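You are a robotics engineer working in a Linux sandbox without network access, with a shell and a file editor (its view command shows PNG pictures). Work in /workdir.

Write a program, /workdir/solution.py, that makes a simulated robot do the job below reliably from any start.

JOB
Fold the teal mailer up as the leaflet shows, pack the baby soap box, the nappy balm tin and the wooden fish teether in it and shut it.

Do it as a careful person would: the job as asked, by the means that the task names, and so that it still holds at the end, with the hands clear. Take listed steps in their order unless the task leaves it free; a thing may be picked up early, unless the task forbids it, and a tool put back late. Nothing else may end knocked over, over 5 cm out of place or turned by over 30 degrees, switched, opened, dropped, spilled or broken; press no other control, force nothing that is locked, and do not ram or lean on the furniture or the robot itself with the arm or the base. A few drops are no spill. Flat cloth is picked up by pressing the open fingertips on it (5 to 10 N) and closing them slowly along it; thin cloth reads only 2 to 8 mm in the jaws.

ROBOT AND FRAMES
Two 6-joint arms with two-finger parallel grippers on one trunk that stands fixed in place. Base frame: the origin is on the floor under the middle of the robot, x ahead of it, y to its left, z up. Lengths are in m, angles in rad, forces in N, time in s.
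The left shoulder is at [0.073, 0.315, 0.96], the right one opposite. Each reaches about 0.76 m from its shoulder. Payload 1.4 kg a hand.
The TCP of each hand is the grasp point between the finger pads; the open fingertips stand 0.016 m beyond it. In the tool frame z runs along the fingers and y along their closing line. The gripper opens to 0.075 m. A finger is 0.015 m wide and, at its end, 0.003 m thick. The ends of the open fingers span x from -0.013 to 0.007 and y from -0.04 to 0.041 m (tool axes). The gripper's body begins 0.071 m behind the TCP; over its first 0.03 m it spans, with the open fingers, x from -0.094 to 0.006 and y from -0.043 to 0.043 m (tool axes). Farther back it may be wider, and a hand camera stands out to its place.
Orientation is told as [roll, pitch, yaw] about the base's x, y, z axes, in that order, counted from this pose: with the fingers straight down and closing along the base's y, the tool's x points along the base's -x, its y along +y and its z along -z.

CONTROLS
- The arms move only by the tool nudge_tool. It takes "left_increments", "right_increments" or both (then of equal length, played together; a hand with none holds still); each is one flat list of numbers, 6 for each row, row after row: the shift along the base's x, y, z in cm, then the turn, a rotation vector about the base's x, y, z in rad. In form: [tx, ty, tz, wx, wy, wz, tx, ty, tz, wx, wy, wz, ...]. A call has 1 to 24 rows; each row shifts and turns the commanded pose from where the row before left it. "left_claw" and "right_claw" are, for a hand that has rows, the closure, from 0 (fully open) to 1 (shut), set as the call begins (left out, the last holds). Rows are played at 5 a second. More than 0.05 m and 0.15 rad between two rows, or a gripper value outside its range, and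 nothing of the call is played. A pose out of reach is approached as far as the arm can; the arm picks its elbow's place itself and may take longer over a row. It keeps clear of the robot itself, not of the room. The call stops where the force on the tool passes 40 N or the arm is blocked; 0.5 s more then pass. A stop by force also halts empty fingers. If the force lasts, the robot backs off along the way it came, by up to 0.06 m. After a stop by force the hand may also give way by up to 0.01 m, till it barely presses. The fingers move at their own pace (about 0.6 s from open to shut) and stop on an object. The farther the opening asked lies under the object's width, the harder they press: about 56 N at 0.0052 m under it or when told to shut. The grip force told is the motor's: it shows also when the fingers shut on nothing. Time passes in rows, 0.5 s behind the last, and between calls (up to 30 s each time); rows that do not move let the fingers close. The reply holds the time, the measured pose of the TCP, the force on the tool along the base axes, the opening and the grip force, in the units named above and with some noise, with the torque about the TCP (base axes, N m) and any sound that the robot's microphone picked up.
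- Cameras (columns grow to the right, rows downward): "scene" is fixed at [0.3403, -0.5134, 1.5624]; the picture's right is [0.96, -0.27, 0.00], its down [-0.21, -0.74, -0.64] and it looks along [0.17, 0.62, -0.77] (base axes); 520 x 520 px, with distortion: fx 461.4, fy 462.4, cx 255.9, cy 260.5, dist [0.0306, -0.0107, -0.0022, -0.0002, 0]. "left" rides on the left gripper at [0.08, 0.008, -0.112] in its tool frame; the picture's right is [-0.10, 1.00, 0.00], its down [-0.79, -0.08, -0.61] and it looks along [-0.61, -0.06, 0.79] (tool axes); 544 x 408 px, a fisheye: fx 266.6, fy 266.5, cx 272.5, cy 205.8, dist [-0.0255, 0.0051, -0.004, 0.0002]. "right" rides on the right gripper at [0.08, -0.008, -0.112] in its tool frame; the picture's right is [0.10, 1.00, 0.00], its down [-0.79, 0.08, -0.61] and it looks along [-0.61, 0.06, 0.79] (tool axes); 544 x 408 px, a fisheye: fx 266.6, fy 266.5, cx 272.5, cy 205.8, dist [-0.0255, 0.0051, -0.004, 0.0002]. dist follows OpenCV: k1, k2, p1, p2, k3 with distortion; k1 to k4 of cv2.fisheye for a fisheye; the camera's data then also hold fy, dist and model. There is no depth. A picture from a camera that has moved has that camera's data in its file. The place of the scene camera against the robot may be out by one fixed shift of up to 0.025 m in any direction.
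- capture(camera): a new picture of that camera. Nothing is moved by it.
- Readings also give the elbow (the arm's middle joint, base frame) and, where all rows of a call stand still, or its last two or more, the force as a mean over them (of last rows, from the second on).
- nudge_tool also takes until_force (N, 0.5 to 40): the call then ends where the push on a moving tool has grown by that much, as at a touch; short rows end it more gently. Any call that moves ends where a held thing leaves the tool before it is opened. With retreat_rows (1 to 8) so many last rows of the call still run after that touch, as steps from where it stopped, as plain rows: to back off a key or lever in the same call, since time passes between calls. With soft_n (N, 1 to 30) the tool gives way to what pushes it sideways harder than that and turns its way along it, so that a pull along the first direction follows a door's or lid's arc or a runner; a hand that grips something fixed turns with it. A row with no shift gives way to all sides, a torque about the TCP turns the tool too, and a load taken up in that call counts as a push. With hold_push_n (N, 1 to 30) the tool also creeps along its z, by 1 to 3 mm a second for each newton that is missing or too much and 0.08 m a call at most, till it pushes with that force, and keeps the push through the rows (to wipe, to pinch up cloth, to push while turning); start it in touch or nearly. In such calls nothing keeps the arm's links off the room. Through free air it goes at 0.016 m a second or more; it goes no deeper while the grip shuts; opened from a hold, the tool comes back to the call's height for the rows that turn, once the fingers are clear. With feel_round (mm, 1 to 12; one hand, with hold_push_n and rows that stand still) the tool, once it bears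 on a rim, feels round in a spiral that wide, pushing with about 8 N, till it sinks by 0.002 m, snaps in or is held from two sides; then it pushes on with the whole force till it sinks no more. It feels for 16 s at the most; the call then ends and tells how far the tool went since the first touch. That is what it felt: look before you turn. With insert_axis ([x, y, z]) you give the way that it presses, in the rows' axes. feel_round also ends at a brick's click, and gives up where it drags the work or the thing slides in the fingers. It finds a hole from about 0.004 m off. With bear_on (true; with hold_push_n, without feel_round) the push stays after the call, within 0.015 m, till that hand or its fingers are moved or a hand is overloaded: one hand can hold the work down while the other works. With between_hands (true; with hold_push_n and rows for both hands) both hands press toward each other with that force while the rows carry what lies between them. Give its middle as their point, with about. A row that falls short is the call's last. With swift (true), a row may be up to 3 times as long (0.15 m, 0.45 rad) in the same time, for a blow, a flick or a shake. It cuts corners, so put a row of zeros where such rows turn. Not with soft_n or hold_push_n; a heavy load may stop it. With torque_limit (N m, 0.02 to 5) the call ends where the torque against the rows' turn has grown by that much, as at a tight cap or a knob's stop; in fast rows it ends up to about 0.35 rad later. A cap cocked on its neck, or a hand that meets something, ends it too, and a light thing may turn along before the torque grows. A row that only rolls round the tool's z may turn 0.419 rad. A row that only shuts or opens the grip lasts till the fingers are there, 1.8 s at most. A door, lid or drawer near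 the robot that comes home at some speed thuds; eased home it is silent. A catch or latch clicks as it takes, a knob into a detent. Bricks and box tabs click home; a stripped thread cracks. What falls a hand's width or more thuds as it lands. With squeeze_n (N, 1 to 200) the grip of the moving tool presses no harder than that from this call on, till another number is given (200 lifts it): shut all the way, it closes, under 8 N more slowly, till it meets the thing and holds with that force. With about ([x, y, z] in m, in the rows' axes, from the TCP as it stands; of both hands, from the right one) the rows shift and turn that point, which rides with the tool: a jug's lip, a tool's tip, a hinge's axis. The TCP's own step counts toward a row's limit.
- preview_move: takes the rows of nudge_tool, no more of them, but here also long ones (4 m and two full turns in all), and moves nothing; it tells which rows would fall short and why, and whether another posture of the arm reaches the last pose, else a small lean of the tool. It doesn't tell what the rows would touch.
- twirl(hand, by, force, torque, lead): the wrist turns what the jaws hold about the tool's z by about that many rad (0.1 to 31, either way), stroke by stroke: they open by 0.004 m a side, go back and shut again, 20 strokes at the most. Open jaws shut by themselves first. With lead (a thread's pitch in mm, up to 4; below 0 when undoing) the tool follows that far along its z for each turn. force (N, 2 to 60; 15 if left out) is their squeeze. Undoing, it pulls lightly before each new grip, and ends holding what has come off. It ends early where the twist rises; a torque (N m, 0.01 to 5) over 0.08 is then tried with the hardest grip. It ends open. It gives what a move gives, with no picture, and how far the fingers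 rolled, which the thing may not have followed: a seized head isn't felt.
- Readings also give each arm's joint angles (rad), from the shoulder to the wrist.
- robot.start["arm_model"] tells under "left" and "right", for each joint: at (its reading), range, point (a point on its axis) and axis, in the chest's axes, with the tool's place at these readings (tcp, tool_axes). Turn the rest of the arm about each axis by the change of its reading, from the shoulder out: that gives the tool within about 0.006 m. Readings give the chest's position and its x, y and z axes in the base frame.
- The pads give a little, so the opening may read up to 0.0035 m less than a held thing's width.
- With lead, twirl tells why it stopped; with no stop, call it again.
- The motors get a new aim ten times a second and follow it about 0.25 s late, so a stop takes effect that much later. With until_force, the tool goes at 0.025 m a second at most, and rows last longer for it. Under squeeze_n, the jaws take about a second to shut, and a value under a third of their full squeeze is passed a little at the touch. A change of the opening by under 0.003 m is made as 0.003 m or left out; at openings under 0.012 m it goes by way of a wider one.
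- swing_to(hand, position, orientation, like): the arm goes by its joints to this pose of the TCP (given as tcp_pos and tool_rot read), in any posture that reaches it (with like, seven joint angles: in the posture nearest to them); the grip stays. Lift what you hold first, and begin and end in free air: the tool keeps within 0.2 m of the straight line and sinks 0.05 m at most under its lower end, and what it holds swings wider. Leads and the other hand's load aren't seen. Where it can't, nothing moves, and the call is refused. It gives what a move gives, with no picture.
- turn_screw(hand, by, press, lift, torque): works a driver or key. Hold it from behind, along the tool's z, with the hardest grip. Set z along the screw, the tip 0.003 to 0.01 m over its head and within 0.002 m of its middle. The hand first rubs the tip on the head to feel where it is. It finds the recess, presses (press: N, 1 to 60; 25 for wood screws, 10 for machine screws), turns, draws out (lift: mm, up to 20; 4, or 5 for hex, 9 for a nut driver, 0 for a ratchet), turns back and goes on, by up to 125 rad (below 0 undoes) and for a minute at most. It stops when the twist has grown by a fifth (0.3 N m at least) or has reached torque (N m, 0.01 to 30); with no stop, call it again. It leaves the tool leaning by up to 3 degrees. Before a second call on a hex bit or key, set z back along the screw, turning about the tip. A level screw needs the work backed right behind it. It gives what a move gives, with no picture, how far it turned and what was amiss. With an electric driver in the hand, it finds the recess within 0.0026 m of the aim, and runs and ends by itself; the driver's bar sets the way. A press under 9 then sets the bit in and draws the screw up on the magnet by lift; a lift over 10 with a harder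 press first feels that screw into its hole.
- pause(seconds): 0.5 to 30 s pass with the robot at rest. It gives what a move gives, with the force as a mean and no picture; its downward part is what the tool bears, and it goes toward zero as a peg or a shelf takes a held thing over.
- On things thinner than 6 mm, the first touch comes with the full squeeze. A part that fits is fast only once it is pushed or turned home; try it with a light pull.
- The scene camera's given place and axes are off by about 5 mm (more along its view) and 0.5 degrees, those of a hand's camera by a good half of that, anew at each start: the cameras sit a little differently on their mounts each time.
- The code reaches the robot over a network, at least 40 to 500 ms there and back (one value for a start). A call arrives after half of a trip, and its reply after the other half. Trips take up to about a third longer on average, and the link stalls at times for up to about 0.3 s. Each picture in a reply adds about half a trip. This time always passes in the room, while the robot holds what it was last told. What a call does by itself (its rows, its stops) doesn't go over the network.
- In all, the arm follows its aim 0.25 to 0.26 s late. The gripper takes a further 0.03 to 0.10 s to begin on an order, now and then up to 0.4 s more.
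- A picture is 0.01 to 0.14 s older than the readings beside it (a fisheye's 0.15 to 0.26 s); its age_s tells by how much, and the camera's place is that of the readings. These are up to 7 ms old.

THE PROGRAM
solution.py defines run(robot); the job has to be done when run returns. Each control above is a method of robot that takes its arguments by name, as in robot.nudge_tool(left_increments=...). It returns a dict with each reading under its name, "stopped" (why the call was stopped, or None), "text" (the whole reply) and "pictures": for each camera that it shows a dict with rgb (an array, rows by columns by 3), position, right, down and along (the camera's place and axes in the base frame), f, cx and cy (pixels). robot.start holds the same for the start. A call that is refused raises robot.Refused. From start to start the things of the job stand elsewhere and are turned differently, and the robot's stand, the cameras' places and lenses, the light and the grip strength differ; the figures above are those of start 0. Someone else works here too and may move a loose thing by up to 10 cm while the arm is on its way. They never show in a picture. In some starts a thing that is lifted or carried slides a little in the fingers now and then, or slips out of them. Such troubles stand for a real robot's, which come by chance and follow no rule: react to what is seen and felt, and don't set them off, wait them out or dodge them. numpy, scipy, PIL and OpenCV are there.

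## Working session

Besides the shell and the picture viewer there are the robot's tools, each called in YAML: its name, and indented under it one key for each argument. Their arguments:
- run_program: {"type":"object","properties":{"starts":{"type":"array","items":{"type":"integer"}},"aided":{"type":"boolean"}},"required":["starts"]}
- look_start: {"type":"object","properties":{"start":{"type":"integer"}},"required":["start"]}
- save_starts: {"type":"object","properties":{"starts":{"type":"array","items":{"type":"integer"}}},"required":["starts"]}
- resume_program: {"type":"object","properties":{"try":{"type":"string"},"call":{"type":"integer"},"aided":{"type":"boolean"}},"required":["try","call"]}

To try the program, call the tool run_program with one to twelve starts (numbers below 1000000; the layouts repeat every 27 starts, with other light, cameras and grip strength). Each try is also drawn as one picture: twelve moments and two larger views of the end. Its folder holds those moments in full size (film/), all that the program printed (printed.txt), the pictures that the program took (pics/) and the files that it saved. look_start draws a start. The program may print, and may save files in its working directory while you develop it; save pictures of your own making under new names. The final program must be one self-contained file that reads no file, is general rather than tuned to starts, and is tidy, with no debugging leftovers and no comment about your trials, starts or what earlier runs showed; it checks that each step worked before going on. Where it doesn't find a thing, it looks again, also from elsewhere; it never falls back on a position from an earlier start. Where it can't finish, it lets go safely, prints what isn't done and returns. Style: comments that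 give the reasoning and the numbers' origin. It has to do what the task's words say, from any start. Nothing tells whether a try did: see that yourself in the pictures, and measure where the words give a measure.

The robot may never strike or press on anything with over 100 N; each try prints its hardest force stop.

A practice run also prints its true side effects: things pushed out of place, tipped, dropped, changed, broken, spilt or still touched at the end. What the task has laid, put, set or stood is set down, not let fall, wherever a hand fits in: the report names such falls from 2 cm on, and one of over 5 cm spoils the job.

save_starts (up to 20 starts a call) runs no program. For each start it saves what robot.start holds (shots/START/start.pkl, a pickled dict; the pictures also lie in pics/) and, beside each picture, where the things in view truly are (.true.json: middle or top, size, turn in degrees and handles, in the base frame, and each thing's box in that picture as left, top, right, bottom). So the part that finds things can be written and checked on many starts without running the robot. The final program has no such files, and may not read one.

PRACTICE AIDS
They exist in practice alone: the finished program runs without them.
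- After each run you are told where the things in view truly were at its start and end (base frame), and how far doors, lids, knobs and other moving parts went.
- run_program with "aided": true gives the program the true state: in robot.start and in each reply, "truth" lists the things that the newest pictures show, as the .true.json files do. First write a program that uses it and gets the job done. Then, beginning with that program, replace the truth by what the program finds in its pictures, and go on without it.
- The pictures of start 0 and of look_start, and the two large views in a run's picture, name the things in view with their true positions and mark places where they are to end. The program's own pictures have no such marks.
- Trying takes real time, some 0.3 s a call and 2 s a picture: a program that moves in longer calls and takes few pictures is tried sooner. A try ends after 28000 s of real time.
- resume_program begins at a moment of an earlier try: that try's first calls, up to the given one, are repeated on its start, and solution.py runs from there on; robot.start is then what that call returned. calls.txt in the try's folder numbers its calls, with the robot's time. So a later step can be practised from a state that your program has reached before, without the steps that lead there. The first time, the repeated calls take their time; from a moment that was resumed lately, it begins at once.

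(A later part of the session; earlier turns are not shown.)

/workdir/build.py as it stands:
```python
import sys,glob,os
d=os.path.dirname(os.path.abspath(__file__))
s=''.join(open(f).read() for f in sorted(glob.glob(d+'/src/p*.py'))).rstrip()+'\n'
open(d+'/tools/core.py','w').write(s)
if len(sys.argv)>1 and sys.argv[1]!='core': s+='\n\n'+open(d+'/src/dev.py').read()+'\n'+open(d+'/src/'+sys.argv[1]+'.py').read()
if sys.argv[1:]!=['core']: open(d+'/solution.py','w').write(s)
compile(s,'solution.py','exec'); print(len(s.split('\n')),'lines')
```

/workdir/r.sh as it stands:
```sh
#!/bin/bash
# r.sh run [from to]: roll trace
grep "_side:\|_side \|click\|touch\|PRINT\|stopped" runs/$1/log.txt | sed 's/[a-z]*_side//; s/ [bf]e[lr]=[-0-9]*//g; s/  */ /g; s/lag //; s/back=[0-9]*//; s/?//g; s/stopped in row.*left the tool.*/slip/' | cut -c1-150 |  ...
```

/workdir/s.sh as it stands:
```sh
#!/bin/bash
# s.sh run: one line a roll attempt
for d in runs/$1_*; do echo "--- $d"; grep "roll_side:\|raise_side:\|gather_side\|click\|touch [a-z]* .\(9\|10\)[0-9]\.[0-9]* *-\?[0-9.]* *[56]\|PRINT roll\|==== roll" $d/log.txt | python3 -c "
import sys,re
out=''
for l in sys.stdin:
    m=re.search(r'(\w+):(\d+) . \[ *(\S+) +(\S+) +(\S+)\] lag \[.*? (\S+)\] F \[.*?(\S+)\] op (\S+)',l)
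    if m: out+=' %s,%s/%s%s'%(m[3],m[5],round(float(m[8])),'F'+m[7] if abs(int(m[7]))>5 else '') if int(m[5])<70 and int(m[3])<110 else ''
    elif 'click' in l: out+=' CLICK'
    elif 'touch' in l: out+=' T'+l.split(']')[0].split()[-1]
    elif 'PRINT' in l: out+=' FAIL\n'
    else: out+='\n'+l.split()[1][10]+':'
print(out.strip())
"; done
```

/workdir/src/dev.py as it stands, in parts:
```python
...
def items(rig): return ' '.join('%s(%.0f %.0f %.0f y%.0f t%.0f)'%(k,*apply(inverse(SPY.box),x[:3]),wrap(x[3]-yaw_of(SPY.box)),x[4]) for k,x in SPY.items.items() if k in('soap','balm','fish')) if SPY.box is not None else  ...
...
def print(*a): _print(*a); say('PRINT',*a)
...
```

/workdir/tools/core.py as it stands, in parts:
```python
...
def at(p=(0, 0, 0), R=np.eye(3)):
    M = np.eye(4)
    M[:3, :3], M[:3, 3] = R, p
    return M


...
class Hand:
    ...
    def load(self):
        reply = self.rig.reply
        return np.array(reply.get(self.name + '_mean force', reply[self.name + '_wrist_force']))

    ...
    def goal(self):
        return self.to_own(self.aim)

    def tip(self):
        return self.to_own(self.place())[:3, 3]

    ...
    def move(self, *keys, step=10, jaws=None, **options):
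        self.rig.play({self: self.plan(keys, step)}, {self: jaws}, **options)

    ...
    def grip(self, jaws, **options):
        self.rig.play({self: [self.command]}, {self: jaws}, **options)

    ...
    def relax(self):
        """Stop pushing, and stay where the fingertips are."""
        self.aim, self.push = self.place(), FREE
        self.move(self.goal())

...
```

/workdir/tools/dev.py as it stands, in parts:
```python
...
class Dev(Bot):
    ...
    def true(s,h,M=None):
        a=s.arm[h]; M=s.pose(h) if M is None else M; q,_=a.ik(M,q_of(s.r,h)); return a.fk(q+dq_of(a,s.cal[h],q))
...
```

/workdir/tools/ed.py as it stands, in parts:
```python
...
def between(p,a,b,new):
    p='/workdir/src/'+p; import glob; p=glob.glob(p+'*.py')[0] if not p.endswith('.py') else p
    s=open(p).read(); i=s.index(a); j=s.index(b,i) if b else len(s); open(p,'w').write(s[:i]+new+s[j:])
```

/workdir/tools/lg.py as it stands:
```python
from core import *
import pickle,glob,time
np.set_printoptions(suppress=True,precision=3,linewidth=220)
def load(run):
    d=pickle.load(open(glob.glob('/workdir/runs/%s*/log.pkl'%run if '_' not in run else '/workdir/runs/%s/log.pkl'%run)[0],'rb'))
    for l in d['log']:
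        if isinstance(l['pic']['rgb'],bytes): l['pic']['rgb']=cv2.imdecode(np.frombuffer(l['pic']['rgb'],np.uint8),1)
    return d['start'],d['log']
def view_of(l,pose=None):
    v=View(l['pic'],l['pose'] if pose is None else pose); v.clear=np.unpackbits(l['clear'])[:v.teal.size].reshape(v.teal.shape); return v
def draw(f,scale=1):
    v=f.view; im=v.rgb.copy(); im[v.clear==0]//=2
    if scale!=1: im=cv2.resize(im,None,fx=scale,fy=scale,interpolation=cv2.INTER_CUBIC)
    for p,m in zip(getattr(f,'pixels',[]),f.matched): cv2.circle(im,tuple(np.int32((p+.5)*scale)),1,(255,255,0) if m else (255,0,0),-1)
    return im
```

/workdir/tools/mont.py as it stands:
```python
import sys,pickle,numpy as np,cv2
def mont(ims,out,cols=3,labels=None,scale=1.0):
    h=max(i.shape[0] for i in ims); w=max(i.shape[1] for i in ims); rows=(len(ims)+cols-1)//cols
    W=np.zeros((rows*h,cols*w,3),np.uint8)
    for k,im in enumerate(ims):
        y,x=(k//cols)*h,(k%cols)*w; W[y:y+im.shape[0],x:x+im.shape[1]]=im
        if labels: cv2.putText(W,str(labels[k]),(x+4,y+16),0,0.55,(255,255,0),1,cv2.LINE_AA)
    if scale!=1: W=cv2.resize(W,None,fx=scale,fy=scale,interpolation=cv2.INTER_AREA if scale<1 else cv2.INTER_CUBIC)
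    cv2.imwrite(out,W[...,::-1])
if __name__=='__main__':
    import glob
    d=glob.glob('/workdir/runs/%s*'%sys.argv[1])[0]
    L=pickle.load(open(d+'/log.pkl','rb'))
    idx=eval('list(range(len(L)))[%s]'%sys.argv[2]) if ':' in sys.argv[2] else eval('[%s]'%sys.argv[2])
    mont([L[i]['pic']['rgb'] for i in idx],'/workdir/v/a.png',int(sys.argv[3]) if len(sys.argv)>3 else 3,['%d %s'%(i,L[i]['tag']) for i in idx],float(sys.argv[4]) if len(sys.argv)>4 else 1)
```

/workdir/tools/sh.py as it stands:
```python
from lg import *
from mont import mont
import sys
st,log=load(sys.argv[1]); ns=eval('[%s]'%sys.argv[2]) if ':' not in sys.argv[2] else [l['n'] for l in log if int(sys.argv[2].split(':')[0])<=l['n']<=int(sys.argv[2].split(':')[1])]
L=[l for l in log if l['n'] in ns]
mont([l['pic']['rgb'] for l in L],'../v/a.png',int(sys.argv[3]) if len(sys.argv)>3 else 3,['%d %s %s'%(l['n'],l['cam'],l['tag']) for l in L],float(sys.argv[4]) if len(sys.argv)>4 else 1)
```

run_program:
  starts: [3,10,5,8]
  aided: true

```text
start 3: the program ran to its end; ended at 498 s after 355 calls; force stops 0; side effects: gift mailer front is still touched; picture: runs/109_start3/film.png
truly, at the start (base frame, m): teal mailer middle [0.425, -0.005, 0.741], turned -33.0 degrees; baby soap box middle [0.639, 0.298, 0.749], turned 55.0 degrees; teal mailer inside top [0.427, -0.002, 0.743], turned -33.0 degrees; nappy balm tin middle [0.313, 0.283, 0.749], turned 126.0 degrees; wooden fish teether middle [0.446, -0.379, 0.749], turned -23.0 degrees; teal mailer left lid wing middle [0.421, 0.195, 0.741], turned to 0.0 degrees (shut 90.0, open 0.0); teal mailer left back ear middle [0.366, 0.131, 0.741], turned to 0.0 degrees (shut 90.0, open 0.0); teal mailer front wall middle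 [0.38, -0.074, 0.741], turned to 0.0 degrees (shut 90.0, open 0.0); teal mailer left inner wall middle [0.26, 0.103, 0.741], turned to 0.0 degrees (shut 90.0, open 0.0); teal mailer left wall top middle [0.287, 0.085, 0.741], turned to 0.0 degrees (shut 90.0, open 0.0); teal mailer left front ear middle [0.277, -0.005, 0.741], turned to -0.0 degrees (shut 90.0, open 0.0); teal mailer left outer wall middle [0.314, 0.068, 0.741], turned to -0.0 degrees (shut 90.0, open 0.0); teal mailer right front ear middle [0.484, -0.141, 0.741], turned to -0.0 degrees (shut 90.0, open 0.0); teal mailer lid middle [0.515, 0.133, 0.741], turned to -0.0 degrees (shut 90.0, open 0.0); teal mailer back wall middle [0.471, 0.065, 0.741], turned to -0.0 degrees (shut 90.0, open 0.0); teal mailer tuck flap middle [0.558, 0.198, 0.741], turned to -0.0 degrees (shut 90.0, open 0.0)
truly, at the end (base frame, m): teal mailer middle [0.421, -0.012, 0.741], turned -90.0 degrees; baby soap box middle [0.423, 0.384, 0.749], turned 0.0 degrees; teal mailer inside top [0.425, -0.012, 0.743], turned -90.0 degrees; nappy balm tin middle [0.515, 0.323, 0.749], turned 67.0 degrees; wooden fish teether middle [0.446, -0.379, 0.749], turned -23.0 degrees; teal mailer front wall middle [0.367, -0.011, 0.77], turned to 89.9 degrees (shut 90.0, open 0.0); teal mailer right front ear middle [0.367, -0.135, 0.769], turned to 0.0 degrees (shut 90.0, open 0.0); teal mailer right outer wall middle [0.421, -0.144, 0.742], turned to 0.9 degrees (shut 90.0, open 0.0); teal mailer back wall middle [0.477, -0.012, 0.771], turned to 87.9 degrees (shut 90.0, open 0.0); teal mailer right wall top middle [0.421, -0.176, 0.742], turned to 0.1 degrees (shut 90.0, open 0.0); teal mailer right back ear middle [0.484, -0.134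, 0.769], turned to -18.5 degrees (shut 90.0, open 0.0); teal mailer left wall top middle [0.422, 0.089, 0.799], turned to 93.6 degrees (shut 90.0, open 0.0); teal mailer lid middle [0.503, -0.012, 0.846], turned to -26.5 degrees (shut 90.0, open 0.0); teal mailer left inner wall middle [0.422, 0.085, 0.771], turned to 85.7 degrees (shut 90.0, open 0.0); teal mailer right lid wing middle [0.498, -0.124, 0.848], turned to 13.6 degrees (shut 90.0, open 0.0); teal mailer left outer wall middle [0.422, 0.092, 0.771], turned to 89.5 degrees (shut 90.0, open 0.0)
truly, parts that move: teal mailer left lid wing turns from 90 (shut) to 0 (open) degrees: 0 at the start, 0 to 1.7 on the way, 1.2 at the end; teal mailer left back ear turns from 90 (shut) to 0 (open) degrees: 0 at the start, -39.8 to 167.2 on the way, 89.1 at the end; teal mailer front wall turns from 90 (shut) to 0 (open) degrees: 0 at the start, 0 to 116.6 on the way, 89.9 at the end; teal mailer left inner wall turns from 90 (shut) to 0 (open) degrees: 0 at the start, 0 to 109.5 on the way, 85.7 at the end; teal mailer left wall top turns from 90 (shut) to 0 (open) degrees: 0 at the start, 0 to 94.9 on the way, 93.6 at the end; teal mailer left front ear turns from 90 (shut) to 0 (open) degrees: -0 at the start, -0 to 161 on the way, 89.5 at the end; teal mailer left outer wall turns from 90 (shut) to 0 (open) degrees: -0 at the start, -0 to 90.4 on the way, 89.5 at the end; teal mailer right front ear turns from 90 (shut) to 0 (open) degrees: -0 at the start, -0 to 0.1 on the way, 0 at the end
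ok 355

start 10: the program ran to its end; ended at 488 s after 358 calls; force stops 0; side effects: gift mailer front is still touched; picture: runs/109_start10/film.png
truly, at the start (base frame, m): teal mailer middle [0.413, -0.011, 0.741], turned -132.0 degrees; baby soap box middle [0.349, 0.245, 0.749], turned 103.0 degrees; teal mailer inside top [0.416, -0.014, 0.743], turned -132.0 degrees; nappy balm tin middle [0.468, 0.4, 0.749], turned -142.0 degrees; wooden fish teether middle [0.498, -0.399, 0.749], turned -164.0 degrees; teal mailer right back ear middle [0.39, -0.157, 0.741], turned to 0.0 degrees (shut 90.0, open 0.0); teal mailer right outer wall middle [0.323, -0.109, 0.741], turned to -0.0 degrees (shut 90.0, open 0.0); teal mailer right wall top middle [0.302, -0.133, 0.741], turned to 0.0 degrees (shut 90.0, open 0.0); teal mailer right inner wall middle [0.28, -0.156, 0.741], turned to 0.0 degrees (shut 90.0, open 0.0); teal mailer right lid wing middle [0.458, -0.206, 0.741], turned to 0.0 degrees (shut 90.0, open 0.0); teal mailer back wall middle [0.474, -0.067, 0.741], turned to -0.0 degrees (shut 90.0, open 0.0); teal mailer right front ear middle [0.269, -0.047, 0.741], turned to -0.0 degrees (shut 90.0, open 0.0); teal mailer lid middle [0.534, -0.122, 0.741], turned to -0.0 degrees (shut 90.0, open 0.0); teal mailer front wall middle [0.352, 0.045, 0.741], turned to 0.0 degrees (shut 90.0, open 0.0); teal mailer left front ear middle [0.436, 0.135, 0.741], turned to -0.0 degrees (shut 90.0, open 0.0); teal mailer tuck flap middle [0.592, -0.174, 0.741], turned to -0.0 degrees (shut 90.0, open 0.0)
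truly, at the end (base frame, m): teal mailer middle [0.427, -0.006, 0.741], turned -90.0 degrees; baby soap box middle [0.574, 0.312, 0.749], turned 179.0 degrees; teal mailer inside top [0.431, -0.006, 0.743], turned -90.0 degrees; nappy balm tin middle [0.468, 0.4, 0.749], turned -142.0 degrees; teal mailer front wall middle [0.373, -0.006, 0.77], turned to 90.0 degrees (shut 90.0, open 0.0); teal mailer right front ear middle [0.373, -0.13, 0.769], turned to -0.0 degrees (shut 90.0, open 0.0); teal mailer right outer wall middle [0.427, -0.138, 0.742], turned to 0.8 degrees (shut 90.0, open 0.0); teal mailer back wall middle [0.482, -0.006, 0.771], turned to 87.8 degrees (shut 90.0, open 0.0); teal mailer right wall top middle [0.427, -0.171, 0.742], turned to 0.0 degrees (shut 90.0, open 0.0); teal mailer right back ear middle [0.49, -0.128, 0.769], turned to -18.3 degrees (shut 90.0, open 0.0); teal mailer left wall top middle [0.426, 0.094, 0.799], turned to 91.6 degrees (shut 90.0, open 0.0); teal mailer lid middle [0.507, -0.006, 0.846], turned to -25.1 degrees (shut 90.0, open 0.0); teal mailer right lid wing middle [0.503, -0.118, 0.849], turned to 13.4 degrees (shut 90.0, open 0.0); teal mailer left inner wall middle [0.426, 0.091, 0.771], turned to 87.7 degrees (shut 90.0, open 0.0); teal mailer left lid wing middle [0.506, 0.108, 0.847], turned to 1.3 degrees (shut 90.0, open 0.0); teal mailer right inner wall middle [0.427, -0.202, 0.743], turned to -0.0 degrees (shut 90.0, open 0.0)
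truly, parts that move: teal mailer right back ear turns from 90 (shut) to 0 (open) degrees: 0 at the start, -78.9 to 0.4 on the way, -18.3 at the end; teal mailer right outer wall turns from 90 (shut) to 0 (open) degrees: -0 at the start, -0 to 2.8 on the way, 0.8 at the end; teal mailer right wall top turns from 90 (shut) to 0 (open) degrees: 0 at the start, 0 to 0 on the way, 0 at the end; teal mailer right inner wall turns from 90 (shut) to 0 (open) degrees: 0 at the start, 0 to 0 on the way, -0 at the end; teal mailer right lid wing turns from 90 (shut) to 0 (open) degrees: 0 at the start, -14.5 to 95.8 on the way, 13.4 at the end; teal mailer back wall turns from 90 (shut) to 0 (open) degrees: -0 at the start, -0 to 161.4 on the way, 87.8 at the end; teal mailer right front ear turns from 90 (shut) to 0 (open) degrees: -0 at the start, -0 to -0 on the way, -0 at the end; teal mailer lid turns from 90 (shut) to 0 (open) degrees: -0 at the start, -54.7 to 4.5 on the way, -25.1 at the end
ok 358

start 5: the program ran to its end; ended at 498 s after 330 calls; force stops 0; side effects: gift mailer front is still touched; picture: runs/109_start5/film.png
truly, at the start (base frame, m): teal mailer middle [0.35, 0.091, 0.741], turned -97.0 degrees; baby soap box middle [0.483, 0.306, 0.749], turned -83.0 degrees; teal mailer inside top [0.354, 0.091, 0.743], turned -97.0 degrees; nappy balm tin middle [0.387, 0.392, 0.749], turned -67.0 degrees; wooden fish teether middle [0.468, -0.344, 0.749], turned -24.0 degrees; teal mailer left front ear middle [0.284, 0.224, 0.741], turned to -0.0 degrees (shut 90.0, open 0.0); teal mailer left outer wall middle [0.367, 0.223, 0.741], turned to -0.0 degrees (shut 90.0, open 0.0); teal mailer left wall top middle [0.371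, 0.255, 0.741], turned to 0.0 degrees (shut 90.0, open 0.0); teal mailer left inner wall middle [0.375, 0.286, 0.741], turned to 0.0 degrees (shut 90.0, open 0.0); teal mailer right front ear middle [0.253, -0.021, 0.741], turned to -0.0 degrees (shut 90.0, open 0.0); teal mailer right wall top middle [0.329, -0.072, 0.741], turned to 0.0 degrees (shut 90.0, open 0.0); teal mailer right outer wall middle [0.333, -0.04, 0.741], turned to 0.0 degrees (shut 90.0, open 0.0); teal mailer right inner wall middle [0.325, -0.104, 0.741], turned to 0.0 degrees (shut 90.0, open 0.0); teal mailer left back ear middle [0.446, 0.204, 0.741], turned to 0.0 degrees (shut 90.0, open 0.0); teal mailer front wall middle [0.268, 0.102, 0.741], turned to -0.0 degrees (shut 90.0, open 0.0); teal mailer right back ear middle [0.415, -0.042, 0.741], turned to 0.0 degrees (shut 90.0, open 0.0)
truly, at the end (base frame, m): teal mailer middle [0.41, -0.008, 0.741], turned -91.0 degrees; baby soap box middle [0.562, 0.308, 0.749], turned 0.0 degrees; teal mailer inside top [0.414, -0.008, 0.743], turned -91.0 degrees; nappy balm tin middle [0.387, 0.392, 0.749], turned -67.0 degrees; wooden fish teether middle [0.544, -0.31, 0.749], turned 0.0 degrees; teal mailer front wall middle [0.356, -0.008, 0.77], turned to 90.1 degrees (shut 90.0, open 0.0); teal mailer right front ear middle [0.354, -0.131, 0.769], turned to -0.0 degrees (shut 90.0, open 0.0); teal mailer right outer wall middle [0.408, -0.141, 0.742], turned to 0.8 degrees (shut 90.0, open 0.0); teal mailer back wall middle [0.467, -0.009, 0.771], turned to 84.4 degrees (shut 90.0, open 0.0); teal mailer right wall top middle [0.408, -0.173, 0.742], turned to 0.3 degrees (shut 90.0, open 0.0); teal mailer right back ear middle [0.472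, -0.131, 0.768], turned to -18.5 degrees (shut 90.0, open 0.0); teal mailer left wall top middle [0.411, 0.092, 0.801], turned to 69.7 degrees (shut 90.0, open 0.0); teal mailer left inner wall middle [0.411, 0.087, 0.773], turned to 106.7 degrees (shut 90.0, open 0.0); teal mailer lid middle [0.497, -0.009, 0.844], turned to -26.0 degrees (shut 90.0, open 0.0); teal mailer right inner wall middle [0.407, -0.205, 0.743], turned to -0.0 degrees (shut 90.0, open 0.0); teal mailer right lid wing middle [0.491, -0.122, 0.847], turned to 14.3 degrees (shut 90.0, open 0.0)
truly, parts that move: teal mailer left front ear turns from 90 (shut) to 0 (open) degrees: -0 at the start, -0 to 161.2 on the way, 89.5 at the end; teal mailer left outer wall turns from 90 (shut) to 0 (open) degrees: -0 at the start, -0 to 90.4 on the way, 89.8 at the end; teal mailer left wall top turns from 90 (shut) to 0 (open) degrees: 0 at the start, 0 to 90.6 on the way, 69.7 at the end; teal mailer left inner wall turns from 90 (shut) to 0 (open) degrees: 0 at the start, 0 to 110.2 on the way, 106.7 at the end; teal mailer right front ear turns from 90 (shut) to 0 (open) degrees: -0 at the start, -0 to -0 on the way, -0 at the end; teal mailer right wall top turns from 90 (shut) to 0 (open) degrees: 0 at the start, 0 to 0.3 on the way, 0.3 at the end; teal mailer right outer wall turns from 90 (shut) to 0 (open) degrees: 0 at the start, 0 to 2.8 on the way, 0.8 at the end; teal mailer right inner wall turns from 90 (shut) to 0 (open) degrees: 0 at the start, 0 to 0 on the way, -0 at the end
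FAILED in roll_side_left 327 Failed('the left side wall has not locked')

start 8: the program ran to its end; ended at 651 s after 381 calls; force stops 0; side effects: gift mailer front is still touched; picture: runs/109_start8/film.png
truly, at the start (base frame, m): teal mailer middle [0.377, 0.086, 0.741], turned -57.0 degrees; baby soap box middle [0.595, 0.32, 0.749], turned 46.0 degrees; teal mailer inside top [0.38, 0.088, 0.743], turned -57.0 degrees; nappy balm tin middle [0.454, 0.356, 0.749], turned 54.0 degrees; wooden fish teether middle [0.433, -0.254, 0.749], turned 122.0 degrees; teal mailer front wall middle [0.307, 0.042, 0.741], turned to -0.0 degrees (shut 90.0, open 0.0); teal mailer right front ear middle [0.375, -0.062, 0.741], turned to -0.0 degrees (shut 90.0, open 0.0); teal mailer left inner wall middle [0.27, 0.252, 0.741], turned to 0.0 degrees (shut 90.0, open 0.0); teal mailer left wall top middle [0.288, 0.225, 0.741], turned to 0.0 degrees (shut 90.0, open 0.0); teal mailer left outer wall middle [0.305, 0.198, 0.741], turned to -0.0 degrees (shut 90.0, open 0.0); teal mailer left back ear middle [0.379, 0.234, 0.741], turned to 0.0 degrees (shut 90.0, open 0.0); teal mailer left front ear middle [0.241, 0.146, 0.741], turned to -0.0 degrees (shut 90.0, open 0.0); teal mailer right outer wall middle [0.448, -0.025, 0.741], turned to -0.0 degrees (shut 90.0, open 0.0); teal mailer right wall top middle [0.466, -0.052, 0.741], turned to 0.0 degrees (shut 90.0, open 0.0); teal mailer left lid wing middle [0.454, 0.271, 0.741], turned to 0.0 degrees (shut 90.0, open 0.0); teal mailer right inner wall middle [0.483, -0.079, 0.741], turned to 0.0 degrees (shut 90.0, open 0.0)
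truly, at the end (base frame, m): teal mailer middle [0.404, -0.007, 0.742], turned -91.0 degrees; baby soap box middle [0.409, 0.425, 0.749], turned -1.0 degrees; teal mailer inside top [0.408, -0.007, 0.743], turned -91.0 degrees; nappy balm tin middle [0.497, 0.364, 0.749], turned 55.0 degrees; wooden fish teether middle [0.564, -0.311, 0.749], turned 179.0 degrees; teal mailer front wall middle [0.35, -0.007, 0.77], turned to 89.8 degrees (shut 90.0, open 0.0); teal mailer right front ear middle [0.348, -0.13, 0.769], turned to 0.0 degrees (shut 90.0, open 0.0); teal mailer right outer wall middle [0.402, -0.14, 0.742], turned to 0.8 degrees (shut 90.0, open 0.0); teal mailer back wall middle [0.459, -0.008, 0.771], turned to 87.9 degrees (shut 90.0, open 0.0); teal mailer right wall top middle [0.402, -0.172, 0.742], turned to 0.0 degrees (shut 90.0, open 0.0); teal mailer right back ear middle [0.465, -0.13, 0.769], turned to -18.5 degrees (shut 90.0, open 0.0); teal mailer left wall top middle [0.405, 0.093, 0.799], turned to 93.5 degrees (shut 90.0, open 0.0); teal mailer lid middle [0.485, -0.008, 0.846], turned to -26.3 degrees (shut 90.0, open 0.0); teal mailer left inner wall middle [0.405, 0.089, 0.771], turned to 85.8 degrees (shut 90.0, open 0.0); teal mailer right lid wing middle [0.479, -0.121, 0.849], turned to 13.9 degrees (shut 90.0, open 0.0); teal mailer right inner wall middle [0.401, -0.204, 0.743], turned to -0.0 degrees (shut 90.0, open 0.0)
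truly, parts that move: teal mailer front wall turns from 90 (shut) to 0 (open) degrees: -0 at the start, -0 to 117.2 on the way, 89.8 at the end; teal mailer right front ear turns from 90 (shut) to 0 (open) degrees: -0 at the start, -0 to -0 on the way, 0 at the end; teal mailer left inner wall turns from 90 (shut) to 0 (open) degrees: 0 at the start, 0 to 103.4 on the way, 85.8 at the end; teal mailer left wall top turns from 90 (shut) to 0 (open) degrees: 0 at the start, 0 to 96.5 on the way, 93.5 at the end; teal mailer left outer wall turns from 90 (shut) to 0 (open) degrees: -0 at the start, -0 to 90.4 on the way, 89.5 at the end; teal mailer left back ear turns from 90 (shut) to 0 (open) degrees: 0 at the start, -40.8 to 164.5 on the way, 89.4 at the end; teal mailer left front ear turns from 90 (shut) to 0 (open) degrees: -0 at the start, -0 to 163.9 on the way, 89.5 at the end; teal mailer right outer wall turns from 90 (shut) to 0 (open) degrees: -0 at the start, -0 to 2.8 on the way, 0.8 at the end
ok 381
```

```bash
cd /workdir && ./s.sh 109; ./r.sh 109_start5 11; ./r.sh 109_start3 11
```

```text
--- runs/109_start10
T5.
l: 55,39/3 55,37/3F25 82,69/21 85,66/68 86,50/68 87,51/49 93,57/31 92,16/31 96,17/21 99,19/14 99,18/13 102,17/9 101,15/10 101,16/9F16 102,15/9F22 102,15/26 CLICK T63.
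--- runs/109_start3
T5.1 T5.
l: 51,38/3 51,35/3F24 82,69/22 85,67/68 86,50/68 85,51/48 95,55/29 92,15/29 95,16/24 99,18/14 100,16/14 101,16/10 102,11/9 101,13/9F19 102,11/9F24 101,11/26 CLICK T63.1
--- runs/109_start5
T5.4
l: 53,38/2 57,35/2F26 82,68/22 86,65/68 86,50/68 85,51/48 94,56/31 91,15/31 95,16/23 98,17/14 98,16/14 100,16/10 101,15/10F7 101,16/9F18 102,15/9F22 103,14/26 T65.5 102,66/0F29
--- runs/109_start8
T5.8 T6.7
l: 51,35/2 55,31/3F27 82,67/22 83,66/68 84,49/68 86,50/48 95,55/31 93,14/31 98,15/22 100,17/14 101,17/14F6 102,16/14 101,14/14F6 104,8/9F10 CLICK 105,7/9F24 106,7/26 T65.
 #260 :1438 l [243 -11 7] [-1 1 0] F [ 0 -2 2] op 0.0  box(-1 -2 -0.0)
 #262 :1439 r [ 53 -53 38] [-4 -3 5] F [-3 2 5] op 2.5 or=3  box(8 -3 0.3) tilt 3
 #264 :1440 l [210 -10 16] [-2 0 1] F [ 2 2 -3] op 0.0 ol=3 or=3  box(9 -2 0.3) tilt 3
 #266 :1441 r [ 57 -54 35] [-12 -1 -1] F [ 9 0 26] op 2.5 ol=6 tl=3 il=3  box(11 -3 0.1)
 #268 :1443 l [187 -9 63] [-3 -1 2] F [ 2 1 -1] op 0.0 ol=28 tl=14 il=13  box(-2 -4 -0.2)
 #270 :1445 l [186 -10 72] [-2 0 1] F [ 2 0 -2] op 44.3 ol=49 tl=9 il=8  box(-2 -4 -0.2)
 #272 :1446 l [126 -10 98] [-2 0 -1] F [ 2 -2 0] op 44.3 ol=87 tl=7 il=6  box(-2 -4 -0.3)
#274 look left 269/302 err (2 1 0.1) moved (0 -3 -0.2) front 88/90 back 80/81 lid -26/-26 ol 86/87 | off: 
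 #277 :1452 l [116 -10 96] [-2 0 -1] F [ 1 -1 1] op 22.3 ol=89 tl=4 il=4  box(-2 -1 -0.1)
 #279 :1453 l [ 82 -11 68] [-4 1 -2] F [ 3 -4 3] op 22.3 ol=90 tl=63 il=22  box(-2 -1 -0.1)
 #281 :1457 l [ 86 -11 65] [-2 1 1] F [-1 2 1] op 67.8 ol=90 tl=67 il=24  box(-2 -1 -0.1)
 #283 :1458 l [ 86 -10 50] [ 0 0 -3] F [1 0 3] op 67.8 ol=90 tl=74 il=35  box(-2 -1 -0.1)
 #285 :1490 l [85 -8 51] [ 3 -2 -1] F [-3 3 0] op 47.9 ol=90 tl=75 il=29  box(-2 -1 -0.1)
 ! 286 slip
 #288 :1490 l [ 94 -10 56] [0 0 0] F [-1 1 1] op 31.1 ol=87 tl=75 il=26  box(-2 -1 -0.1)
 #290 :1491 l [ 91 -11 15] [-1 1 -1] F [1 0 2] op 31.1 ol=89 tl=91 il=66  box(-2 -1 -0.1)
 ! 291 slip
 #293 :1494 l [ 95 -11 16] [-1 1 1] F [0 1 0] op 23.1 ol=89 tl=73 il=92  box(-2 -1 -0.1)
 #295 :1495 l [ 98 -10 17] [-1 0 3] F [-1 3 -4] op 13.9 ol=90 tl=70 il=104  box(-3 -1 -0.2)
 #297 :1497 l [ 98 -10 16] [0 0 1] F [-1 2 4] op 13.9 ol=90 tl=70 il=105  box(-3 -1 -0.1)
 #299 :1498 l [100 -10 16] [-2 0 1] F [0 1 4] op 10.5 ol=90 tl=69 il=110  box(-3 -1 -0.1)
 #301 :1502 l [101 -9 15] [-1 -1 1] F [0 2 7] op 10.3 ol=90 tl=69 il=110  box(-3 -1 -0.1)
 #303 :1502 l [101 -8 16] [ 0 -2 -1] F [-1 0 18] op 8.8 ol=90 tl=70 il=110  box(-3 -1 -0.1)
 #305 :1502 l [102 -9 15] [-1 1 1] F [ 1 0 22] op 8.8 ol=90 tl=71 il=109  box(-3 -1 -0.1)
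 #309 :1505 l [103 -9 14] [-1 1 2] F [ 1 -1 -1] op 25.8 ol=90 tl=70 il=109  box(-3 -1 -0.3)
 #311 :1506 l [102 -10 77] [2 0 3] F [ 0 1 -2] op 25.8 ol=90 tl=70 il=109  box(-3 -1 -0.3)
 #313 :1508 l [101 -5 76] [ 0 0 -1] F [ 3 -3 -1] op 0.0 ol=90 tl=70 il=109  box(-3 -1 -0.3)
#319 touch left [100.9 -4.4 65.5] F [-1. 2. 24.]
 #321 :1511 l [102 -4 66] [-1 0 0] F [ 0 2 29] op 0.0 ol=90 tl=70 il=108  box(-3 -1 -0.3)
 #323 :1512 l [101 -3 93] [ 0 -1 2] F [-2 3 0] op 0.0 ol=90 tl=70 il=108  box(-4 -0 -0.4)
#326 look left 134/180 err (24 3 0.4) moved (20 3 0.1) back 79/84 lid -33/-26 ol 55/90 tl 31/70 il 57/107 | off: 
PRINT FAILED in _left 327 Failed('the left side wall has not locked')
#192 touch right [150.1 172.4 3.5] F [ 1. -1. 4.]
#209 touch left [ 18.6 -31.6 7. ] F [-1. -0. 17.]
#255 touch right [ 40.9 -51.1 34.6] F [0. 1. 9.]
 #288 :1437 l [251 -9 72] [-1 -1 -2] F [-1 -3 1] op 0.0  box(-0 -3 0.2)
 #290 :1438 l [241 -10 8] [ 1 0 -1] F [ 0 -1 1] op 0.0  box(-0 -3 0.2)
 #292 :1439 r [ 51 -58 38] [-5 0 5] F [-3 2 5] op 2.7  or=3 box(7 -6 0.8) tilt 3
 #294 :1440 l [210 -11 15] [-2 1 2] F [ 1 2 -2] op 0.0 ol=3  or=3 box(9 -6 0.8) tilt 3
 #296 :1441 r [ 51 -59 35] [-10 1 0] F [ 9 0 24] op 2.7 il=3 tl=4 ol=7  box(9 -6 0.8)
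 #298 :1443 l [186 -8 63] [-2 -2 3] F [ 2 4 -2] op 0.0 il=11 tl=12 ol=30  box(-1 -5 0.8)
 #300 :1445 l [185 -10 72] [-1 0 1] F [ 1 0 -1] op 44.2 il=8 tl=9 ol=50  box(-1 -5 0.8)
 #302 :1446 l [124 -11 96] [-1 1 1] F [ 3 -4 -1] op 44.2 il=6 tl=7 ol=88  box(-1 -5 0.8)
#304 look left 270/292 err (1 2 -0.5) moved (0 -3 0.3) front 87/90 back 80/81 lid -27/-27 ol 88/88 | off: 
 #307 :1452 l [114 -9 95] [ 0 -1 -1] F [0 1 0] op 22.1 il=4 tl=5 ol=90  box(-2 -2 0.6)
 #309 :1453 l [ 82 -10 69] [-3 0 -3] F [ 4 -3 3] op 22.1 il=20 tl=63 ol=90  box(-2 -2 0.6)
 #311 :1457 l [ 85 -11 67] [-1 1 -1] F [-2 3 0] op 67.7 il=24 tl=66 ol=90  box(-2 -2 0.5)
 #313 :1458 l [ 86 -10 50] [ 0 0 -3] F [ 1 -1 3] op 68.0 il=35 tl=72 ol=90  box(-2 -2 0.5)
 #315 :1490 l [85 -9 51] [ 2 -1 -1] F [-2 2 0] op 47.9 il=32 tl=72 ol=90  box(-2 -2 0.5)
 #317 :1490 l [ 95 -10 55] [0 0 1] F [-1 3 2] op 29.2 il=30 tl=73 ol=89  box(-2 -2 0.5)
 #319 :1491 l [ 92 -13 15] [-2 3 -1] F [ 2 -1 3] op 29.2 il=68 tl=90 ol=90  box(-2 -2 0.5)
 #321 :1494 l [ 95 -12 16] [-2 2 1] F [-1 3 0] op 23.5 il=92 tl=73 ol=89  box(-2 -2 0.3)
 #323 :1495 l [ 99 -11 18] [-2 1 2] F [-2 3 -5] op 13.9 il=104 tl=70 ol=90  box(-2 -2 0.3)
 #325 :1497 l [100 -13 16] [-2 3 1] F [0 1 1] op 13.9 il=104 tl=70 ol=90  box(-2 -2 0.3)
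 #327 :1498 l [101 -12 16] [-3 2 1] F [2 0 2] op 10.5 il=110 tl=69 ol=90  box(-2 -2 0.3)
 #329 :1502 l [102 -18 11] [-1 5 5] F [-1 2 4] op 8.8 il=105 tl=75 ol=90  box(-2 -2 0.3)
 #331 :1502 l [101 -17 13] [ 2 -1 -1] F [ 0 2 19] op 8.8 il=105 tl=75 ol=90  box(-2 -2 0.3)
 #333 :1502 l [102 -19 11] [-1 3 1] F [ 1 -1 24] op 8.8 il=104 tl=76 ol=90  box(-2 -2 0.3)
 #337 :1505 l [101 -19 11] [1 0 0] F [-1 2 -1] op 25.8 il=103 tl=76 ol=90  box(-2 -2 0.3)
 #339 :1506 l [101 -20 78] [1 2 2] F [ 0 1 -2] op 25.8 il=103 tl=76 ol=90  box(-2 -2 0.3)
 #341 :1508 l [100 -8 76] [-1 3 -1] F [ 3 -4 0] op 0.0 il=103 tl=76 ol=90  box(-2 -2 0.3)
 ! 345 heard: click, click
#348 touch left [98.4 -6.4 63.1] F [ 1. 1. 19.]
 #350 :1512 l [98 -7 91] [0 0 2] F [-1 2 -1] op 0.0 il=86 tl=94 ol=90  box(-2 -2 0.3)
#353 look left 153/172 err (0 4 0.1) moved (-2 2 0.3) back 88/88 lid -28/-26 ol 90/90 tl 90/94 il 90/86 | off: 
PRINT ok 355
```

```bash
cd /workdir/tools && python3 sh.py 108_start1 89,99,112,115,344,328 3 1 && python3 - <<'E'
import json,glob
for s in range(27):
    d={}
    for f in glob.glob('/workdir/shots/%d/pics/*.true.json'%s):
        j=json.load(open(f)); 
        for t in (j if isinstance(j,list) else j.get('things',[])):
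            if 'centre' in t and (not t['name'].startswith('teal') or t['name']=='teal mailer'): d[t['name'].split()[1][:4]]=(round(1000*t['centre'][0]),round(1000*t['centre'][1]),round(t.get('yaw',0)))
    print(s,sorted(d.items()))
E
```

```text
0 [('balm', (540, 346, -96)), ('fish', (424, -245, 64)), ('mail', (458, 62, -74)), ('soap', (396, 491, 87))]
1 [('balm', (506, 282, 142)), ('fish', (500, -291, -83)), ('mail', (410, -3, -109)), ('soap', (739, 185, -154))]
2 [('balm', (683, 265, 96)), ('fish', (640, -411, 165)), ('mail', (475, -10, -78)), ('soap', (482, 403, 49))]
3 [('balm', (313, 283, 126)), ('fish', (446, -379, -23)), ('mail', (425, -5, -33)), ('soap', (639, 298, 55))]
4 [('balm', (571, 229, 136)), ('fish', (424, -294, -43)), ('mail', (388, 17, -97)), ('soap', (534, 366, -170))]
5 [('balm', (387, 392, -67)), ('fish', (468, -344, -24)), ('mail', (350, 91, -97)), ('soap', (483, 306, -83))]
6 [('balm', (415, 417, 52)), ('fish', (505, -428, -23)), ('mail', (453, -17, -160)), ('soap', (320, 226, 65))]
7 [('balm', (389, 580, 30)), ('fish', (503, -342, -21)), ('mail', (384, 132, -84)), ('soap', (432, 416, -167))]
8 [('balm', (454, 356, 54)), ('fish', (433, -254, 122)), ('mail', (377, 86, -57)), ('soap', (595, 320, 46))]
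9 [('balm', (491, 267, -99)), ('fish', (286, -413, 152)), ('mail', (333, 3, -91)), ('soap', (469, 451, 64))]
10 [('balm', (468, 400, -142)), ('fish', (498, -399, -164)), ('mail', (413, -11, -132)), ('soap', (349, 245, 103))]
11 [('balm', (507, 326, 0)), ('fish', (352, -330, -146)), ('mail', (424, 37, -51)), ('soap', (437, 555, -126))]
12 [('balm', (454, 332, 109)), ('fish', (579, -407, -8)), ('mail', (448, 12, -90)), ('soap', (377, 478, -84))]
13 [('balm', (491, 491, -19)), ('fish', (653, -179, -90)), ('mail', (377, 26, -56)), ('soap', (519, 360, 94))]
14 [('balm', (496, 458, -103)), ('fish', (393, -237, 96)), ('mail', (340, 135, -74)), ('soap', (669, 310, 169))]
15 [('balm', (530, 390, -118)), ('fish', (469, -148, 128)), ('mail', (398, 97, -104)), ('soap', (689, 457, 110))]
16 [('balm', (566, 630, 25)), ('fish', (420, -402, -60)), ('mail', (451, -103, -77)), ('soap', (480, 350, 101))]
17 [('balm', (635, 154, -74)), ('fish', (390, -363, -100)), ('mail', (399, -28, -81)), ('soap', (524, 458, 61))]
18 [('balm', (363, 484, -72)), ('fish', (442, -382, 17)), ('mail', (563, 39, 81)), ('soap', (508, 395, -120))]
19 [('balm', (611, 461, -26)), ('fish', (422, -323, -154)), ('mail', (481, 26, -105)), ('soap', (497, 361, 148))]
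20 [('balm', (468, 422, 124)), ('fish', (376, -381, -44)), ('mail', (362, -2, -80)), ('soap', (274, 336, -69))]
21 [('balm', (575, 341, -167)), ('fish', (507, -328, -121)), ('mail', (467, 36, -93)), ('soap', (678, 281, 83))]
22 [('balm', (513, 359, -179)), ('fish', (523, -408, -141)), ('mail', (540, 63, 55)), ('soap', (569, 444, -104))]
23 [('balm', (368, 341, 171)), ('fish', (450, -349, 112)), ('mail', (353, -12, -104)), ('soap', (509, 278, -64))]
24 [('balm', (561, 445, 124)), ('fish', (454, -118, -102)), ('mail', (383, 232, -87)), ('soap', (449, 535, 95))]
25 [('balm', (528, 475, -140)), ('fish', (436, -263, 143)), ('mail', (370, 97, -116)), ('soap', (564, 336, 116))]
26 [('balm', (578, 209, -11)), ('fish', (479, -567, -28)), ('mail', (521, -86, 139)), ('soap', (484, 229, -114))]
```

View /workdir/v/a.png

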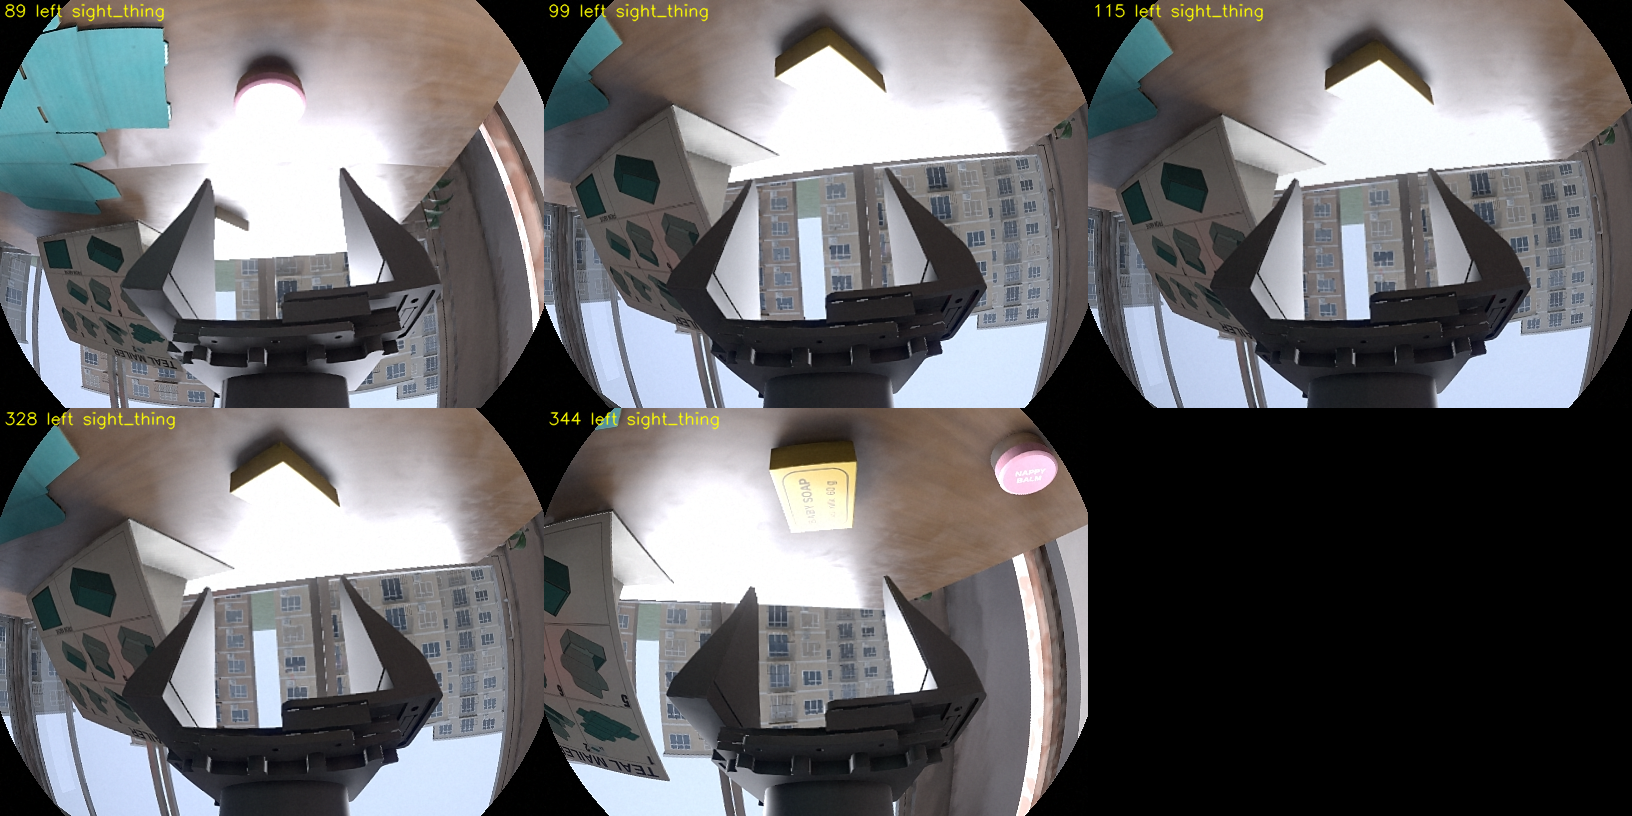

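```bash
cd /workdir/tools && cat > tab.py <<'E'
from lg import *
import sys,numpy as np
def tab(a,s):
    o,t,i=[np.radians(a.get(k+' '+s,0)) for k in('outer','top','inner')]
    return 103.3+58.1*np.cos(o)+6.7*np.cos(o+t)+59.4*np.cos(o+t+i), 1.4+58.1*np.sin(o)+6.7*np.sin(o+t)+59.4*np.sin(o+t+i), np.degrees(o),np.degrees(t)
for r in sys.argv[1:]:
    st,log=load(r)
    for s in('left','right'):
        out=[]
        for l in log:
            if l['ang'].get('inner '+s,0)>75 and 'roll_side' in l['tag'] and 'top '+s in l['seen']:
                u,z,o,t=tab(l['ang'],s)
                if u>88 and (len(out)==0 or not out[-1].endswith('L')): out.append('%.1f/%.1f(o%.1f b%.0f op%.1f)%s'%(u,z,o,l['ang'].get('back',0),1000*l['r'][s+'_opening'],'L' if t>85 else ''))
        if out: print(r,s,' '.join(out))
E
python3 tab.py 109_start5 109_start3 109_start10 109_start8; ls ../runs | sort -n | tail -40 | tr '\n' ' '
```

```text
109_start5 left 91.0/2.7(o90.2 b84 op13.9) 91.3/2.7(o90.0 b84 op13.9) 95.4/2.5(o90.4 b84 op10.5) 95.7/2.5(o90.3 b84 op10.3) 97.0/2.4(o90.3 b84 op8.8) 97.1/2.2(o90.3 b84 op8.8) 95.5/2.5(o89.8 b84 op25.8) 95.4/2.5(o89.8 b84 op25.8) 95.3/2.5(o89.8 b84 op0.0) 94.8/2.4(o89.7 b84 op0.0) 94.7/2.5(o89.8 b84 op0.0) 93.3/2.6(o89.8 b84 op0.0)
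109_start3 left 91.3/2.7(o89.6 b84 op13.9) 91.5/2.7(o89.5 b84 op13.9) 95.2/2.5(o90.4 b84 op10.5) 97.1/1.8(o90.0 b84 op8.8) 97.1/1.8(o89.8 b84 op8.8) 97.1/1.7(o90.2 b84 op8.8) 95.9/1.7(o89.7 b84 op25.8) 95.9/1.7(o89.7 b84 op25.8) 95.9/1.7(o89.7 b84 op0.0) 95.9/-0.3(o89.5 b88 op0.0)L
109_start10 left 91.6/2.7(o90.4 b84 op13.5) 91.9/2.6(o90.3 b84 op13.2) 97.0/2.3(o90.3 b84 op9.3) 97.1/1.7(o90.2 b84 op9.6) 97.1/1.7(o90.3 b84 op8.7) 97.1/1.6(o90.3 b84 op8.7) 95.9/1.7(o89.7 b84 op25.8) 95.9/1.7(o89.7 b84 op25.8) 95.9/1.7(o89.7 b84 op0.0) 95.9/-0.0(o89.5 b88 op0.0)L
109_start8 left 90.2/2.7(o90.3 b86 op14.5) 90.5/2.7(o90.1 b86 op14.5) 90.5/2.7(o90.1 b86 op14.5) 90.8/2.7(o89.8 b86 op14.5) 97.1/1.3(o90.3 b86 op8.9) 97.1/1.3(o90.3 b86 op8.9) 95.9/1.4(o89.6 b88 op25.7) 95.9/1.4(o89.6 b88 op25.7) 95.9/1.4(o89.6 b88 op0.0) 95.8/-0.2(o89.5 b88 op0.0)L
087_start26 088_start21 089_start1 089_start24 089_start26 090_start1 090_start13 090_start6 091_start13 092_start13 093_start13 094_start13 095_start13 096_start13 097_start13 098_start13 099_start13 100_start13 101_start13 102_start13 103_start13 104_start13 105_start0 105_start13 105_start19 105_start3 105_start6 105_start9 106_start9 107_start9 108_start1 108_start10 108_start15 108_start19 108_start22 108_start3 109_start10 109_start3 109_start5 109_start8 
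```

```bash
cd /workdir && cat tools/ed.py; grep "====" runs/109_start{5,3,8,10}/log.txt | grep roll; python3 - <<'E'
import sys; sys.path.insert(0,'tools')
from ed import *
between('p6',"    # Fingers that slide down under a light grip","    u, v, _ = hand.tip()\n    hand.grip(26","""    # A firm squeeze brings them over the slots. Under a light one the fingers slide down, which
    # drags them in far enough to be caught.
    for press in (18, 24):
        if 'click' not in rig.heard and hand.tip()[2] > 9:
            hand.grip(0, squeeze_n=16)
            hand.move((at(hand.tip(), hand.goal()[:3, :3]), (0, 0, -press)), jaws=0, squeeze_n=7)
            hand.relax()
""")
E
sed -n '/^def roll_side/,$p' src/p6_fold.py | sed -n 10,32p; python3 build.py x_r
```

```text
def sub(p,a,b):
    p='/workdir/src/'+p; import glob; p=glob.glob(p+'*.py')[0] if not p.endswith('.py') else p
    s=open(p).read(); assert s.count(a)>=1,(p,a); open(p,'w').write(s.replace(a,b))
def between(p,a,b,new):
    p='/workdir/src/'+p; import glob; p=glob.glob(p+'*.py')[0] if not p.endswith('.py') else p
    s=open(p).read(); i=s.index(a); j=s.index(b,i) if b else len(s); open(p,'w').write(s[:i]+new+s[j:])
runs/109_start5/log.txt:==== roll_side_left at call 256, t=413, real 290
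runs/109_start3/log.txt:==== roll_side_left at call 286, t=438, real 326
runs/109_start8/log.txt:==== roll_side_left at call 311, t=562, real 366
runs/109_start10/log.txt:==== roll_side_left at call 286, t=423, real 308
    # Only a push close to the narrow top strip folds it far enough to press the tabs down later.
    for key in ((64, 55, 48, 12), (80, 62, 31, 22)):
        hand.move(over_side(*key), jaws=key[2], step=4)
    hand.move((over_side(80, 50, 31, 10), (0, 0, -7)), (over_side(79, 37, 31), (0, 0, -6)),
              (over_side(75, 14, 31), (0, 0, -2)), step=4)
    # The tabs ride up on the floor, and would jam under a grip above 25 mm or one that bears down.
    hand.move(over_side(82, 17, 23), jaws=23, step=3)
    hand.move(over_side(90, 20, 15), jaws=15, step=3)
    # A firm squeeze brings them over the slots. Under a light one the fingers slide down, which
    # drags them in far enough to be caught.
    for press in (18, 24):
        if 'click' not in rig.heard and hand.tip()[2] > 9:
            hand.grip(0, squeeze_n=16)
            hand.move((at(hand.tip(), hand.goal()[:3, :3]), (0, 0, -press)), jaws=0, squeeze_n=7)
            hand.relax()
    u, v, _ = hand.tip()
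    hand.grip(26, squeeze_n=200)
    hand.move(pose((u, v, 80), -90, 20), step=20)
    # Turned across the top strip, the fingertips are sure to bear on its inner edge.
    hand.move(pose((u - 3, -5, 75), -55, -2), jaws=0)
    M = hand.touch(pose((u - 3, -5, 63), -55, -2), 22)
    if 'click' not in rig.heard:
        hand.move((M, (0, 0, -30)))
1959 lines
```

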